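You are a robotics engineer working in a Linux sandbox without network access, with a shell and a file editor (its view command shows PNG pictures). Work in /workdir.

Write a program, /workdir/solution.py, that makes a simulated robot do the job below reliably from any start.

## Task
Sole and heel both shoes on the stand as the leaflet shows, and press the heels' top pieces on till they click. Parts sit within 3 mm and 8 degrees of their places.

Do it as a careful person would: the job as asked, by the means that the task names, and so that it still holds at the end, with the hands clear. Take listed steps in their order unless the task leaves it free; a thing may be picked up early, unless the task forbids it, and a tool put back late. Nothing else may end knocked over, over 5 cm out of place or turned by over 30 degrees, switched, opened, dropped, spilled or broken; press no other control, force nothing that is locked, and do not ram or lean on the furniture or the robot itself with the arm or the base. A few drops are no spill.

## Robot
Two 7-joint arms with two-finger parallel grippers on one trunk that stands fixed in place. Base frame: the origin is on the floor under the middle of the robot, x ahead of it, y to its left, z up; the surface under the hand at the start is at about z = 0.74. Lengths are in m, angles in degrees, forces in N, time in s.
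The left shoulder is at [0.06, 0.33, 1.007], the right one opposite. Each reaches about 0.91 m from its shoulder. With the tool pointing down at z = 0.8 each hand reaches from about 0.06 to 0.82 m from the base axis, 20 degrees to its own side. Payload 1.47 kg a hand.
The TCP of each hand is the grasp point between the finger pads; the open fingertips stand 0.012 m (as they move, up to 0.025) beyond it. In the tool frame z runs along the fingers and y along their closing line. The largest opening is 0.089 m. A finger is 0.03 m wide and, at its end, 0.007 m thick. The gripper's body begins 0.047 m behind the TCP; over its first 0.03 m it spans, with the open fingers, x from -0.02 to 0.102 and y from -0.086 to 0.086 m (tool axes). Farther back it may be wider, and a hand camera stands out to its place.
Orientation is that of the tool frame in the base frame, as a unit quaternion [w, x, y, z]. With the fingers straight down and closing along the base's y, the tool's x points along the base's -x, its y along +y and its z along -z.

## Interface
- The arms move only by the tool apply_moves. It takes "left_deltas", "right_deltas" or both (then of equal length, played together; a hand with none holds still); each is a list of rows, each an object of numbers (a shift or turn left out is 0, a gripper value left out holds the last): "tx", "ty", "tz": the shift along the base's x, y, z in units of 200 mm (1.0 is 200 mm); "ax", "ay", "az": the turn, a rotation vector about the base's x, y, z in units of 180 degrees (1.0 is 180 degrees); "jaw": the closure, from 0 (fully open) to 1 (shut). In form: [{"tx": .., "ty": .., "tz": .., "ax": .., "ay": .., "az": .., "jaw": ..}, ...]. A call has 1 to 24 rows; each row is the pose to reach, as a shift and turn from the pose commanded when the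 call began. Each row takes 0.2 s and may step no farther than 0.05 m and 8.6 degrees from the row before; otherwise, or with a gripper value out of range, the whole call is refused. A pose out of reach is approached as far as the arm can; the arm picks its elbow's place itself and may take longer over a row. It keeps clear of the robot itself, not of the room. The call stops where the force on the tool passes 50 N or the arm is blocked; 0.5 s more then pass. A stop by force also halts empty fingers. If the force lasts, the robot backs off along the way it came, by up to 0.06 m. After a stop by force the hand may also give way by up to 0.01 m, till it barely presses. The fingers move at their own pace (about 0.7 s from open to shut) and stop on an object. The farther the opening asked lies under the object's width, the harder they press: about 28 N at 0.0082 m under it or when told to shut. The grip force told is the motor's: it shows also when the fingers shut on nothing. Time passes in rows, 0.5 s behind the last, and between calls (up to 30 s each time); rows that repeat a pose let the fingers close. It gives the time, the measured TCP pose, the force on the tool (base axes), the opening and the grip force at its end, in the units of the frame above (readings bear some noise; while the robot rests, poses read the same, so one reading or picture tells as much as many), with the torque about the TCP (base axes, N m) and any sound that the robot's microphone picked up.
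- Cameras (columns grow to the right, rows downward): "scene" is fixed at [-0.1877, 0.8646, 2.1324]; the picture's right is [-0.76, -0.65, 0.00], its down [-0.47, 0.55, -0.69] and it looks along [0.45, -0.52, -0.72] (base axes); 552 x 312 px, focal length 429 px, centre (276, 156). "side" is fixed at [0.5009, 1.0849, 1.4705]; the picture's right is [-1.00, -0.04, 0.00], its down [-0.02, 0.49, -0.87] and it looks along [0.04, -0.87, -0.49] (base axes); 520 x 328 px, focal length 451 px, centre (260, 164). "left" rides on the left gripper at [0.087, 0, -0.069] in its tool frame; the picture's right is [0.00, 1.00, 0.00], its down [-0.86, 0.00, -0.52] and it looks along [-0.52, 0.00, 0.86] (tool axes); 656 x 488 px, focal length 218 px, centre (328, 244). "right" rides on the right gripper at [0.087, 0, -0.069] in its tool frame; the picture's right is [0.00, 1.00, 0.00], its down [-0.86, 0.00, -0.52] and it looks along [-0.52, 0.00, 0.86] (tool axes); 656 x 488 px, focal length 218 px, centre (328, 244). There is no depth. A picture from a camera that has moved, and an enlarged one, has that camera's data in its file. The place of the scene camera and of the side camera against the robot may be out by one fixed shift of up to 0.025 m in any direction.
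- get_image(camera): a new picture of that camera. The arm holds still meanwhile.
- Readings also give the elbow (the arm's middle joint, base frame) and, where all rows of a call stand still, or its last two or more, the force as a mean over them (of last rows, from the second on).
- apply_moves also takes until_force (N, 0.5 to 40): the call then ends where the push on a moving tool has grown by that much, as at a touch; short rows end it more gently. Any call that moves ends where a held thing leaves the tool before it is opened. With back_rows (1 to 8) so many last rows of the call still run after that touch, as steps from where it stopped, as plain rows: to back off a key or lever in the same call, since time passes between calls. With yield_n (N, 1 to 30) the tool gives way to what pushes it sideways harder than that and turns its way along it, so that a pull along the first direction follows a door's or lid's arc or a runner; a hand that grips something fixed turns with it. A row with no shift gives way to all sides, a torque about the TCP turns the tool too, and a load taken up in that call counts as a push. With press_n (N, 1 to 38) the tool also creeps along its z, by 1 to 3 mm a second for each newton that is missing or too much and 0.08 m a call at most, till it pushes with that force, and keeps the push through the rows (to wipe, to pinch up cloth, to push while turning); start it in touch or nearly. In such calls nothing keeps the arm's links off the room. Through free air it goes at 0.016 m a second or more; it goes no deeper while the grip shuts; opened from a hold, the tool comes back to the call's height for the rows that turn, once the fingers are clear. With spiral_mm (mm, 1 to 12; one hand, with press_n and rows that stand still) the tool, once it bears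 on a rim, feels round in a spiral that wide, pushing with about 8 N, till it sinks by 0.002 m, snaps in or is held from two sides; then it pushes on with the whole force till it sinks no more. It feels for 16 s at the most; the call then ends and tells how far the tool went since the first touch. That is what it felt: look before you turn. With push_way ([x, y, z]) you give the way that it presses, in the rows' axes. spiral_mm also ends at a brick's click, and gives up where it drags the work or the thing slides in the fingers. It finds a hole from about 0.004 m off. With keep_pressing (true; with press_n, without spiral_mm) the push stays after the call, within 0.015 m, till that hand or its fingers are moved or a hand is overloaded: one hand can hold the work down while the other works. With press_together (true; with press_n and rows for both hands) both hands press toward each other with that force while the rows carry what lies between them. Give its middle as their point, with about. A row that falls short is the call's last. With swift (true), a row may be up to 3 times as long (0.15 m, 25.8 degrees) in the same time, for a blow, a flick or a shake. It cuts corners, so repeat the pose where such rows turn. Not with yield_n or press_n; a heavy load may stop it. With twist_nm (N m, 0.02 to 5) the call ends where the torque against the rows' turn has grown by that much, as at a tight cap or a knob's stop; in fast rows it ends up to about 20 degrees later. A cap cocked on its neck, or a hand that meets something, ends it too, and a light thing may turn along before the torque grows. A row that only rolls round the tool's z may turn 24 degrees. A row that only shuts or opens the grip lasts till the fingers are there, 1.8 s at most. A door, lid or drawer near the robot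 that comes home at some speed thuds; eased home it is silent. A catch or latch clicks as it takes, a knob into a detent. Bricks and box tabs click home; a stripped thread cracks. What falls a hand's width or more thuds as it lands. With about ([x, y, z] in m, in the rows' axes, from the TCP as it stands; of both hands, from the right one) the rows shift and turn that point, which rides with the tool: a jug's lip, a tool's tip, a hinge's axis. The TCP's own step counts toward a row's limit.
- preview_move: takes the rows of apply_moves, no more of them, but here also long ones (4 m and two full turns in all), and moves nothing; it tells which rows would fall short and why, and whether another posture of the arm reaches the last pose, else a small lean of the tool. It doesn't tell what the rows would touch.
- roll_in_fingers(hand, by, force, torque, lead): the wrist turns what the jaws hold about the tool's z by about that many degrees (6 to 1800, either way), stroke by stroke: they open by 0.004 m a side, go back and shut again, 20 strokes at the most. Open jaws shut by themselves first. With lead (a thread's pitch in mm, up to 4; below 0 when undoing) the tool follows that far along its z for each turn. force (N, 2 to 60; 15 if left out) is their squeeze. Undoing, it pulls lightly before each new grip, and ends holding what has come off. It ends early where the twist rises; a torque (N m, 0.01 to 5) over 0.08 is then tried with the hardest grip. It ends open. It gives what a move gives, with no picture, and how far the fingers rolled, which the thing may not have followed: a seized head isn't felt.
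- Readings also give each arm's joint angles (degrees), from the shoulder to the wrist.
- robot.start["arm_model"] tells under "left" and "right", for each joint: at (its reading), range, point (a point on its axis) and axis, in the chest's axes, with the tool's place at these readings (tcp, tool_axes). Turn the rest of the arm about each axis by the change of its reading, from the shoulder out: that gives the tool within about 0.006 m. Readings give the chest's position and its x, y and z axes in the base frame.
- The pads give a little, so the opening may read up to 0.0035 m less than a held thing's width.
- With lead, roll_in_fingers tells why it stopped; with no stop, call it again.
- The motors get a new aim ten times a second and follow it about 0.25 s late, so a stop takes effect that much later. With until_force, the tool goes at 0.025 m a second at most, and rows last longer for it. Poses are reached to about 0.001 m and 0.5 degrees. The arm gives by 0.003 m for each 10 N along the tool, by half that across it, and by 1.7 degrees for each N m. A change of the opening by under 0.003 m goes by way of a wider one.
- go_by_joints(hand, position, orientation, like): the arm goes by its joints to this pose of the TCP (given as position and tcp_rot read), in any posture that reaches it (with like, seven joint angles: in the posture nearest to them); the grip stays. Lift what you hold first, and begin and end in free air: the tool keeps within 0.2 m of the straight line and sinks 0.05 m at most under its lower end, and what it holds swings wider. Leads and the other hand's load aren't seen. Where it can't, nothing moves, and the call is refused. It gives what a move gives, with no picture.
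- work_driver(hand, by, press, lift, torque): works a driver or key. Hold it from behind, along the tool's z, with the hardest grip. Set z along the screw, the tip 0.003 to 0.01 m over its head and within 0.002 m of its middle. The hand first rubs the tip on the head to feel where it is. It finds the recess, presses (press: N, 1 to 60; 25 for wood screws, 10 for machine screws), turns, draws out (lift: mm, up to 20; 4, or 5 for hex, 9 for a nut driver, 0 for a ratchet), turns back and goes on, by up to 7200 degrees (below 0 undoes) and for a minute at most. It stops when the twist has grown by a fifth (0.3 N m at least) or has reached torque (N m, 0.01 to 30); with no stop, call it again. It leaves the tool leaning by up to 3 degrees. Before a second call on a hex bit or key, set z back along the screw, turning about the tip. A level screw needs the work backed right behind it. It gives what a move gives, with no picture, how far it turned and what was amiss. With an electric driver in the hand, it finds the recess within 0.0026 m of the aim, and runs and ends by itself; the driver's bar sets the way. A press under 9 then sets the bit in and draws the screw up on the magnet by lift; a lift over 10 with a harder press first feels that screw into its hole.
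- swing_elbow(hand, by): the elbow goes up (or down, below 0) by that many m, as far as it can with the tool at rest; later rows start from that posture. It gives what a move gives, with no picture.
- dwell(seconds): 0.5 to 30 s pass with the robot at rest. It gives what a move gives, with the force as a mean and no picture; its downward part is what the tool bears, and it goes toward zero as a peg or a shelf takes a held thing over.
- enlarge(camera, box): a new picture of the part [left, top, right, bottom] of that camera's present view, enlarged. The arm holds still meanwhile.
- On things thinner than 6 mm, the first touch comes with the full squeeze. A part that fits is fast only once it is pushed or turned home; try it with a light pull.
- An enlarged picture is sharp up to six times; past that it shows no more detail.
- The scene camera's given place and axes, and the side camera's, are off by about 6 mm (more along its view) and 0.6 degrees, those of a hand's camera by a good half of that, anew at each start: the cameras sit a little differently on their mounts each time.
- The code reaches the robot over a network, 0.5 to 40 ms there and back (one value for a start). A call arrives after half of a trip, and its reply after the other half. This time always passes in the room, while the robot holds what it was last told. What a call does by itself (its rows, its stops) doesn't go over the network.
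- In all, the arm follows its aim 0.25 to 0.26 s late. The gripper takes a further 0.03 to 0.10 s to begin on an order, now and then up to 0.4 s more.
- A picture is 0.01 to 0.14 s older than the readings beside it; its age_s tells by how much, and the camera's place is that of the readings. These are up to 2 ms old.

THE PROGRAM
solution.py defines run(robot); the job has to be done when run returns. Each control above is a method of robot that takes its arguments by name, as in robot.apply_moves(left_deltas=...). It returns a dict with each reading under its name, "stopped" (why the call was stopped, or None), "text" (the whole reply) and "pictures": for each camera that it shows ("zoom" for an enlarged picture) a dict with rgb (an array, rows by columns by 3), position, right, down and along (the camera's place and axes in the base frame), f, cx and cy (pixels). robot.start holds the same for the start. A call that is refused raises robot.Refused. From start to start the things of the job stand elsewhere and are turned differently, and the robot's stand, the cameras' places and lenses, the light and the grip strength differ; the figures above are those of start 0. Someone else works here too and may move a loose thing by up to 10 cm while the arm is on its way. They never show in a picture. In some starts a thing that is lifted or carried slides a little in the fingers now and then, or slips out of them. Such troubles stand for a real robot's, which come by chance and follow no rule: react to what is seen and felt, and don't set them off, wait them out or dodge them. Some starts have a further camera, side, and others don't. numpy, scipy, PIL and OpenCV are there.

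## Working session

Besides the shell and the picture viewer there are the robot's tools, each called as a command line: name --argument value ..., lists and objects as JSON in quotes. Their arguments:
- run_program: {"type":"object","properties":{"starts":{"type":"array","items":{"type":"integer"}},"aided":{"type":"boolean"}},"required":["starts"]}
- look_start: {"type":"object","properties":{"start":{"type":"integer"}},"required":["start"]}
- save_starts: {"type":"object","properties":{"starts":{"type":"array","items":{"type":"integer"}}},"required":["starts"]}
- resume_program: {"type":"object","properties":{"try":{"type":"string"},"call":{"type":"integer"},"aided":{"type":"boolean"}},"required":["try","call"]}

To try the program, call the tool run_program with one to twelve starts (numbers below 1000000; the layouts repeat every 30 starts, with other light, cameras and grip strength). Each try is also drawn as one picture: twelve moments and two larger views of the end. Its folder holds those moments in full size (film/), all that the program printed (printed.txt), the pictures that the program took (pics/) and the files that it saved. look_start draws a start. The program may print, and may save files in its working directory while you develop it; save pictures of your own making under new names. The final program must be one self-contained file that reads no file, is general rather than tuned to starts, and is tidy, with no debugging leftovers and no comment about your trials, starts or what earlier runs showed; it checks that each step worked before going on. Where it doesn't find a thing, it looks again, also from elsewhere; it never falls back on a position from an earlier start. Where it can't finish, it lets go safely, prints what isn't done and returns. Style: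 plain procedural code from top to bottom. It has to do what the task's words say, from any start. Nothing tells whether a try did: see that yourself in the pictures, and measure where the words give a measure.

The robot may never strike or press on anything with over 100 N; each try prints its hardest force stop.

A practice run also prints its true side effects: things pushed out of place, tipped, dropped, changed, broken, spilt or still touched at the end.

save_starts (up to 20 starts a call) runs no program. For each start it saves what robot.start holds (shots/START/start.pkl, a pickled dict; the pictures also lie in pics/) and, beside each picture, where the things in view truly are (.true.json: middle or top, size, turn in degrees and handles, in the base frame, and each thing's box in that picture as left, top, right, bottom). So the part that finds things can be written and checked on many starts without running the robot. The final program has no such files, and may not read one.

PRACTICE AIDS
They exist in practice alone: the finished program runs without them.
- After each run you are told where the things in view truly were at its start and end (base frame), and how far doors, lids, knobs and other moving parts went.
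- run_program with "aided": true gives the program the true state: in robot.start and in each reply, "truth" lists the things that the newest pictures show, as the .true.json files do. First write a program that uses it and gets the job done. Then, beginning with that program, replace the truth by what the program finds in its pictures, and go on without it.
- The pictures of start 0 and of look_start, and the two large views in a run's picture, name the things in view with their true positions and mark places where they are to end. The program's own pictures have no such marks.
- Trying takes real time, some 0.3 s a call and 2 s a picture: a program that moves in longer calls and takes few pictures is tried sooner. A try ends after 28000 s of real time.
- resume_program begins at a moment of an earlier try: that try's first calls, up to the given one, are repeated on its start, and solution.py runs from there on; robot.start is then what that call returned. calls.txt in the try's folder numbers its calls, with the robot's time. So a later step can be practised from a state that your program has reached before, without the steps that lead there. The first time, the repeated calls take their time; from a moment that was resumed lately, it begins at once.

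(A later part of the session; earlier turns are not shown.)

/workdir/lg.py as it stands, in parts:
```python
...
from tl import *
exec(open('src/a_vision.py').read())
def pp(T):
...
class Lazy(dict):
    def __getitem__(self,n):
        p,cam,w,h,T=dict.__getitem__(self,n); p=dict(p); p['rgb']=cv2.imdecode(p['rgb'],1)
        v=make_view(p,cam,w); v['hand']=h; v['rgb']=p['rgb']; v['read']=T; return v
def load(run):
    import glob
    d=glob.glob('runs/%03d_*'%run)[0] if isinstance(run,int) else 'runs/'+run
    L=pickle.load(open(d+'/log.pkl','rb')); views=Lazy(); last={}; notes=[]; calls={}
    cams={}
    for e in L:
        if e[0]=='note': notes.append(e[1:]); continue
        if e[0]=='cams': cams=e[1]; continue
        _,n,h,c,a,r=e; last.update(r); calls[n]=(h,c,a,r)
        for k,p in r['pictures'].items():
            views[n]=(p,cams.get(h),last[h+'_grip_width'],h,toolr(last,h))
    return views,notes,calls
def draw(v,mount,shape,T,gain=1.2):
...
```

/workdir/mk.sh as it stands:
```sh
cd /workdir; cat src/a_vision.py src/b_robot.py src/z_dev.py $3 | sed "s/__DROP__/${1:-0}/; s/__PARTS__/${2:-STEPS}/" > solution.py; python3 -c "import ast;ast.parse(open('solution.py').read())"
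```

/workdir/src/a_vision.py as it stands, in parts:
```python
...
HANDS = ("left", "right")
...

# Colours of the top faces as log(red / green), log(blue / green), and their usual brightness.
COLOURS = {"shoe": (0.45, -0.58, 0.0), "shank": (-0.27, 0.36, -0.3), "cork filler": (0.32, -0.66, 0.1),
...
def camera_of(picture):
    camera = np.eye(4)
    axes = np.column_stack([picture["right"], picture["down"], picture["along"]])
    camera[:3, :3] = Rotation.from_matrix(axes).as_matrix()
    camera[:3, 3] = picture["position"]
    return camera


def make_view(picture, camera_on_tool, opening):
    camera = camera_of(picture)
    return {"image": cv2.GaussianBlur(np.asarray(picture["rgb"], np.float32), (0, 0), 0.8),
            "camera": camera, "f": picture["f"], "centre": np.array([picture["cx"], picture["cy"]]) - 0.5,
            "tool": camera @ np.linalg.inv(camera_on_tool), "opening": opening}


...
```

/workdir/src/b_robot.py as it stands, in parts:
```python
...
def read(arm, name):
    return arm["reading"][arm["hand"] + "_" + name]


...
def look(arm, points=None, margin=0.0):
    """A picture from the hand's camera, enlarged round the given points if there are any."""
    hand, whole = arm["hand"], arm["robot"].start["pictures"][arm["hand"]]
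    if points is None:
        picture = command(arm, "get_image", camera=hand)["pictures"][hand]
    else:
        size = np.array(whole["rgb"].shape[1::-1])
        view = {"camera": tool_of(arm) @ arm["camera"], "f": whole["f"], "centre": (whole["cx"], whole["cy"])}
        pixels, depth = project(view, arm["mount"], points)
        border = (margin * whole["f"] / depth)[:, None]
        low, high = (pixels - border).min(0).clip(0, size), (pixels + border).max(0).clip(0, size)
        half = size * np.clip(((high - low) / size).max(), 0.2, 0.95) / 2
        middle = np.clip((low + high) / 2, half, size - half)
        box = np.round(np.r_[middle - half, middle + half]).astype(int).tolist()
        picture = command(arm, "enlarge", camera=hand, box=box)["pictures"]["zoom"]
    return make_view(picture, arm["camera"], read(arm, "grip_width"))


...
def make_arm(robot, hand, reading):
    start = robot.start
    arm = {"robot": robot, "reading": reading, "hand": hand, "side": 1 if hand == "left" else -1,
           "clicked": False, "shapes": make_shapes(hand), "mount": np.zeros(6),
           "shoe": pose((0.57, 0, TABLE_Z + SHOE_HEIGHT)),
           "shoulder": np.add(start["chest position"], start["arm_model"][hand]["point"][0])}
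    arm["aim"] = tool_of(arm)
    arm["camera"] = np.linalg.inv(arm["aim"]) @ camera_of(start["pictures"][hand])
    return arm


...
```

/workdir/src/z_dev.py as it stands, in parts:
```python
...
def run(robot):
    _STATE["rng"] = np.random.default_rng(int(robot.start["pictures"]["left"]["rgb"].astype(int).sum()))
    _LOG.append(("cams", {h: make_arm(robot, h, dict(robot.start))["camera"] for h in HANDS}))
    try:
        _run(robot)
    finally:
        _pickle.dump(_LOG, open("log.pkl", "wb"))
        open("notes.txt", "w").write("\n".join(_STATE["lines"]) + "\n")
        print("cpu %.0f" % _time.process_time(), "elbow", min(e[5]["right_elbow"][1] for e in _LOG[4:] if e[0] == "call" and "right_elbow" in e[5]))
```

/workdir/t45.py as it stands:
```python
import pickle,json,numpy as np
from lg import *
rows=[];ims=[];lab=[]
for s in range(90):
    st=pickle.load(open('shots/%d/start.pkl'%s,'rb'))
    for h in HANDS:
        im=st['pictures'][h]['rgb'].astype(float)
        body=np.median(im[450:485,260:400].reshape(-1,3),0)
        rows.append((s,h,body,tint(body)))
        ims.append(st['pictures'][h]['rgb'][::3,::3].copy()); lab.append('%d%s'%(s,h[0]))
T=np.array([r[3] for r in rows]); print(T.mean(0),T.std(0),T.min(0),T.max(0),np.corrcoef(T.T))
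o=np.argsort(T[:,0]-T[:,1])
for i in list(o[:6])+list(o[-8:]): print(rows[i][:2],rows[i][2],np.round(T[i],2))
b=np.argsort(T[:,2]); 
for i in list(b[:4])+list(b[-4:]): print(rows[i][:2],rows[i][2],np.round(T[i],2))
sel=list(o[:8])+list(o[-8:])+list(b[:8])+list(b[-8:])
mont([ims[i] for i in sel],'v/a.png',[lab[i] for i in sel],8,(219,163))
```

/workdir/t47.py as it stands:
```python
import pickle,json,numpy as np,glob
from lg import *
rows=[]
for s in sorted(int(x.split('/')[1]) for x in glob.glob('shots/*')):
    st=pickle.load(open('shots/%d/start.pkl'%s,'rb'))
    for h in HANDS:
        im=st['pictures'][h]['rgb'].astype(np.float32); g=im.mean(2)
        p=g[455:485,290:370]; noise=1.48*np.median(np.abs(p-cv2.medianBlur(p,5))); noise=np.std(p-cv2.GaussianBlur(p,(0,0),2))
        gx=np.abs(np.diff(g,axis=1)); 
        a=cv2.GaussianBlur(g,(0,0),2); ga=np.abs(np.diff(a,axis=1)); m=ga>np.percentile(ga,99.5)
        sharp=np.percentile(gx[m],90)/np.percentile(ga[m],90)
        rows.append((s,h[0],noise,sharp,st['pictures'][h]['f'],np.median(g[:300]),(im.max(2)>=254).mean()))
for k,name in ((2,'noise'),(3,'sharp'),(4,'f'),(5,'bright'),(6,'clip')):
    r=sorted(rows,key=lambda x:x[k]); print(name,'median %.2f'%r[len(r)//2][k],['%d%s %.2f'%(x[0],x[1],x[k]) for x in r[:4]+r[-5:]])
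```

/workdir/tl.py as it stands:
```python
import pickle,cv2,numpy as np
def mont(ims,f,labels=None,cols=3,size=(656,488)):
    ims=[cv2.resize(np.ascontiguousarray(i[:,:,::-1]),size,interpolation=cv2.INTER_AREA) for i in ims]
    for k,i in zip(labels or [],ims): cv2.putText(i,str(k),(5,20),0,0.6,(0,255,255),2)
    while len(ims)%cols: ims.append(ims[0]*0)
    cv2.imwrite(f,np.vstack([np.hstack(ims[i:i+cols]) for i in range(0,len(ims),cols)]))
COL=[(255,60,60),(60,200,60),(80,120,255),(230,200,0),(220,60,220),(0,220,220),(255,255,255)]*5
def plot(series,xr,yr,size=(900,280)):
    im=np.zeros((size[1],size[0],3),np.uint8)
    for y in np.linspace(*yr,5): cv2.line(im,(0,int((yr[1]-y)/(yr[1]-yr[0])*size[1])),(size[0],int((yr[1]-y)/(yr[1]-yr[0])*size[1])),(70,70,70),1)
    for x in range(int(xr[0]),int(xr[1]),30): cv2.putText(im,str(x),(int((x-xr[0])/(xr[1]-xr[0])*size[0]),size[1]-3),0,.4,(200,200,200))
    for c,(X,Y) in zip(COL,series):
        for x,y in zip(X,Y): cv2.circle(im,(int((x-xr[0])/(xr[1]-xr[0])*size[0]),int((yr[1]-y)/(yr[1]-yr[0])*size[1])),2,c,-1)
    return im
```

```bash
cd /workdir; python3 - <<'E'
def rep(a,b):
    global s
    assert s.count(a)==1,(s.count(a),a)
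    s=s.replace(a,b)
s=open('src/a_vision.py').read()
rep('''def make_view(picture, camera_on_tool, opening):
    camera = camera_of(picture)
    return {"image": cv2.GaussianBlur(np.asarray(picture["rgb"], np.float32), (0, 0), 0.8),
''','''def white_balance(picture):
    """Gains that take out a hand camera's colour cast. The gripper's body shows at the picture's foot."""
    rows, columns, _ = picture["rgb"].shape
    body = np.median(picture["rgb"][rows * 12 // 13:, columns * 2 // 5:columns * 3 // 5], axis=(0, 1)) + 1
    return (body.mean() / body * BODY_COLOUR).astype(np.float32)


def make_view(picture, camera_on_tool, opening, gains=1):
    camera = camera_of(picture)
    return {"image": cv2.GaussianBlur(np.asarray(picture["rgb"], np.float32) * gains, (0, 0), 0.8),
''')
rep('''# Colours of the top faces as''','''BODY_COLOUR = (1.01, 1.01, 0.98)
# Colours of the top faces as''')
open('src/a_vision.py','w').write(s)
s=open('src/b_robot.py').read()
rep('''make_view(picture, arm["camera"], read(arm, "grip_width"))''','''make_view(picture, arm["camera"], read(arm, "grip_width"), arm["gains"])''')
rep('''"mount": np.zeros(6),
''','''"mount": np.zeros(6),
           "gains": white_balance(start["pictures"][hand]),
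''')
open('src/b_robot.py','w').write(s)
s=open('lg.py').read()
rep("v=make_view(p,cam,w);","v=make_view(p,cam,w,self.gains.get(h,1));")
rep("    cams={}\n","    cams={}\n    import os\n    f='shots/%s/start.pkl'%d.split('start')[1]\n    views.gains={h:white_balance(pickle.load(open(f,'rb'))['pictures'][h]) for h in HANDS} if os.path.exists(f) else {}\n")
rep("        if e[0]=='cams': cams=e[1]; continue\n","        if e[0]=='cams':\n            cams=e[1]\n            if len(e)>2: views.gains=e[2]\n            continue\n")
open('lg.py','w').write(s)
s=open('src/z_dev.py').read()
rep('''["camera"] for h in HANDS}))''','''["camera"] for h in HANDS}, {h: white_balance(robot.start["pictures"][h]) for h in HANDS}))''')
open('src/z_dev.py','w').write(s)
E
sh mk.sh; df -h /workdir | tail -1; du -sh runs shots
```

```text
/dev/vda        252G   15G   67G  19% /
13G	runs
366M	shots
```

save_starts --starts '[90,91,92,93,94,95,96,97,98,99,100,101,102,103,104,105,106,107,108,109]'

```text
shots/90: start.pkl, pics/000_scene.true.json, pics/000_right.true.json, pics/000_left.true.json, pics/000_side.true.json
shots/91: start.pkl, pics/000_scene.true.json, pics/000_right.true.json, pics/000_left.true.json, pics/000_side.true.json
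shots/92: start.pkl, pics/000_scene.true.json, pics/000_right.true.json, pics/000_left.true.json, pics/000_side.true.json
shots/93: start.pkl, pics/000_scene.true.json, pics/000_right.true.json, pics/000_left.true.json, pics/000_side.true.json
shots/94: start.pkl, pics/000_scene.true.json, pics/000_right.true.json, pics/000_left.true.json, pics/000_side.true.json
shots/95: start.pkl, pics/000_scene.true.json, pics/000_right.true.json, pics/000_left.true.json, pics/000_side.true.json
shots/96: start.pkl, pics/000_scene.true.json, pics/000_right.true.json, pics/000_left.true.json, pics/000_side.true.json
shots/97: start.pkl, pics/000_scene.true.json, pics/000_right.true.json, pics/000_left.true.json, pics/000_side.true.json
shots/98: start.pkl, pics/000_scene.true.json, pics/000_right.true.json, pics/000_left.true.json, pics/000_side.true.json
shots/99: start.pkl, pics/000_scene.true.json, pics/000_right.true.json, pics/000_left.true.json, pics/000_side.true.json
shots/100: start.pkl, pics/000_scene.true.json, pics/000_right.true.json, pics/000_left.true.json, pics/000_side.true.json
shots/101: start.pkl, pics/000_scene.true.json, pics/000_right.true.json, pics/000_left.true.json, pics/000_side.true.json
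shots/102: start.pkl, pics/000_scene.true.json, pics/000_right.true.json, pics/000_left.true.json, pics/000_side.true.json
shots/103: start.pkl, pics/000_scene.true.json, pics/000_right.true.json, pics/000_left.true.json, pics/000_side.true.json
shots/104: start.pkl, pics/000_scene.true.json, pics/000_right.true.json, pics/000_left.true.json, pics/000_side.true.json
shots/105: start.pkl, pics/000_scene.true.json, pics/000_right.true.json, pics/000_left.true.json, pics/000_side.true.json
shots/106: start.pkl, pics/000_scene.true.json, pics/000_right.true.json, pics/000_left.true.json, pics/000_side.true.json
shots/107: start.pkl, pics/000_scene.true.json, pics/000_right.true.json, pics/000_left.true.json, pics/000_side.true.json
shots/108: start.pkl, pics/000_scene.true.json, pics/000_right.true.json, pics/000_left.true.json, pics/000_side.true.json
shots/109: start.pkl, pics/000_scene.true.json, pics/000_right.true.json, pics/000_left.true.json, pics/000_side.true.json
```

save_starts --starts '[110,111,112,113,114,115,116,117,118,119,120,121,122,123,124,125,126,127,128,129]'

```text
shots/110: start.pkl, pics/000_scene.true.json, pics/000_right.true.json, pics/000_left.true.json, pics/000_side.true.json
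shots/111: start.pkl, pics/000_scene.true.json, pics/000_right.true.json, pics/000_left.true.json, pics/000_side.true.json
shots/112: start.pkl, pics/000_scene.true.json, pics/000_right.true.json, pics/000_left.true.json, pics/000_side.true.json
shots/113: start.pkl, pics/000_scene.true.json, pics/000_right.true.json, pics/000_left.true.json, pics/000_side.true.json
shots/114: start.pkl, pics/000_scene.true.json, pics/000_right.true.json, pics/000_left.true.json, pics/000_side.true.json
shots/115: start.pkl, pics/000_scene.true.json, pics/000_right.true.json, pics/000_left.true.json, pics/000_side.true.json
shots/116: start.pkl, pics/000_scene.true.json, pics/000_right.true.json, pics/000_left.true.json, pics/000_side.true.json
shots/117: start.pkl, pics/000_scene.true.json, pics/000_right.true.json, pics/000_left.true.json, pics/000_side.true.json
shots/118: start.pkl, pics/000_scene.true.json, pics/000_right.true.json, pics/000_left.true.json, pics/000_side.true.json
shots/119: start.pkl, pics/000_scene.true.json, pics/000_right.true.json, pics/000_left.true.json, pics/000_side.true.json
shots/120: start.pkl, pics/000_scene.true.json, pics/000_right.true.json, pics/000_left.true.json, pics/000_side.true.json
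shots/121: start.pkl, pics/000_scene.true.json, pics/000_right.true.json, pics/000_left.true.json, pics/000_side.true.json
shots/122: start.pkl, pics/000_scene.true.json, pics/000_right.true.json, pics/000_left.true.json, pics/000_side.true.json
shots/123: start.pkl, pics/000_scene.true.json, pics/000_right.true.json, pics/000_left.true.json, pics/000_side.true.json
shots/124: start.pkl, pics/000_scene.true.json, pics/000_right.true.json, pics/000_left.true.json, pics/000_side.true.json
shots/125: start.pkl, pics/000_scene.true.json, pics/000_right.true.json, pics/000_left.true.json, pics/000_side.true.json
shots/126: start.pkl, pics/000_scene.true.json, pics/000_right.true.json, pics/000_left.true.json, pics/000_side.true.json
shots/127: start.pkl, pics/000_scene.true.json, pics/000_right.true.json, pics/000_left.true.json, pics/000_side.true.json
shots/128: start.pkl, pics/000_scene.true.json, pics/000_right.true.json, pics/000_left.true.json, pics/000_side.true.json
shots/129: start.pkl, pics/000_scene.true.json, pics/000_right.true.json, pics/000_left.true.json, pics/000_side.true.json
```

save_starts --starts '[130,131,132,133,134,135,136,137,138,139,140,141,142,143,144,145,146,147,148,149]'

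```text
shots/130: start.pkl, pics/000_scene.true.json, pics/000_right.true.json, pics/000_left.true.json, pics/000_side.true.json
shots/131: start.pkl, pics/000_scene.true.json, pics/000_right.true.json, pics/000_left.true.json, pics/000_side.true.json
shots/132: start.pkl, pics/000_scene.true.json, pics/000_right.true.json, pics/000_left.true.json, pics/000_side.true.json
shots/133: start.pkl, pics/000_scene.true.json, pics/000_right.true.json, pics/000_left.true.json, pics/000_side.true.json
shots/134: start.pkl, pics/000_scene.true.json, pics/000_right.true.json, pics/000_left.true.json, pics/000_side.true.json
shots/135: start.pkl, pics/000_scene.true.json, pics/000_right.true.json, pics/000_left.true.json, pics/000_side.true.json
shots/136: start.pkl, pics/000_scene.true.json, pics/000_right.true.json, pics/000_left.true.json, pics/000_side.true.json
shots/137: start.pkl, pics/000_scene.true.json, pics/000_right.true.json, pics/000_left.true.json, pics/000_side.true.json
shots/138: start.pkl, pics/000_scene.true.json, pics/000_right.true.json, pics/000_left.true.json, pics/000_side.true.json
shots/139: start.pkl, pics/000_scene.true.json, pics/000_right.true.json, pics/000_left.true.json, pics/000_side.true.json
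shots/140: start.pkl, pics/000_scene.true.json, pics/000_right.true.json, pics/000_left.true.json, pics/000_side.true.json
shots/141: start.pkl, pics/000_scene.true.json, pics/000_right.true.json, pics/000_left.true.json, pics/000_side.true.json
shots/142: start.pkl, pics/000_scene.true.json, pics/000_right.true.json, pics/000_left.true.json, pics/000_side.true.json
shots/143: start.pkl, pics/000_scene.true.json, pics/000_right.true.json, pics/000_left.true.json, pics/000_side.true.json
shots/144: start.pkl, pics/000_scene.true.json, pics/000_right.true.json, pics/000_left.true.json, pics/000_side.true.json
shots/145: start.pkl, pics/000_scene.true.json, pics/000_right.true.json, pics/000_left.true.json, pics/000_side.true.json
shots/146: start.pkl, pics/000_scene.true.json, pics/000_right.true.json, pics/000_left.true.json, pics/000_side.true.json
shots/147: start.pkl, pics/000_scene.true.json, pics/000_right.true.json, pics/000_left.true.json, pics/000_side.true.json
shots/148: start.pkl, pics/000_scene.true.json, pics/000_right.true.json, pics/000_left.true.json, pics/000_side.true.json
shots/149: start.pkl, pics/000_scene.true.json, pics/000_right.true.json, pics/000_left.true.json, pics/000_side.true.json
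```

save_starts --starts '[150,151,152,153,154,155,156,157,158,159,160,161,162,163,164,165,166,167,168,169]'

```text
shots/150: start.pkl, pics/000_scene.true.json, pics/000_right.true.json, pics/000_left.true.json, pics/000_side.true.json
shots/151: start.pkl, pics/000_scene.true.json, pics/000_right.true.json, pics/000_left.true.json, pics/000_side.true.json
shots/152: start.pkl, pics/000_scene.true.json, pics/000_right.true.json, pics/000_left.true.json, pics/000_side.true.json
shots/153: start.pkl, pics/000_scene.true.json, pics/000_right.true.json, pics/000_left.true.json, pics/000_side.true.json
shots/154: start.pkl, pics/000_scene.true.json, pics/000_right.true.json, pics/000_left.true.json, pics/000_side.true.json
shots/155: start.pkl, pics/000_scene.true.json, pics/000_right.true.json, pics/000_left.true.json, pics/000_side.true.json
shots/156: start.pkl, pics/000_scene.true.json, pics/000_right.true.json, pics/000_left.true.json, pics/000_side.true.json
shots/157: start.pkl, pics/000_scene.true.json, pics/000_right.true.json, pics/000_left.true.json, pics/000_side.true.json
shots/158: start.pkl, pics/000_scene.true.json, pics/000_right.true.json, pics/000_left.true.json, pics/000_side.true.json
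shots/159: start.pkl, pics/000_scene.true.json, pics/000_right.true.json, pics/000_left.true.json, pics/000_side.true.json
shots/160: start.pkl, pics/000_scene.true.json, pics/000_right.true.json, pics/000_left.true.json, pics/000_side.true.json
shots/161: start.pkl, pics/000_scene.true.json, pics/000_right.true.json, pics/000_left.true.json, pics/000_side.true.json
shots/162: start.pkl, pics/000_scene.true.json, pics/000_right.true.json, pics/000_left.true.json, pics/000_side.true.json
shots/163: start.pkl, pics/000_scene.true.json, pics/000_right.true.json, pics/000_left.true.json, pics/000_side.true.json
shots/164: start.pkl, pics/000_scene.true.json, pics/000_right.true.json, pics/000_left.true.json, pics/000_side.true.json
shots/165: start.pkl, pics/000_scene.true.json, pics/000_right.true.json, pics/000_left.true.json, pics/000_side.true.json
shots/166: start.pkl, pics/000_scene.true.json, pics/000_right.true.json, pics/000_left.true.json, pics/000_side.true.json
shots/167: start.pkl, pics/000_scene.true.json, pics/000_right.true.json, pics/000_left.true.json, pics/000_side.true.json
shots/168: start.pkl, pics/000_scene.true.json, pics/000_right.true.json, pics/000_left.true.json, pics/000_side.true.json
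shots/169: start.pkl, pics/000_scene.true.json, pics/000_right.true.json, pics/000_left.true.json, pics/000_side.true.json
```

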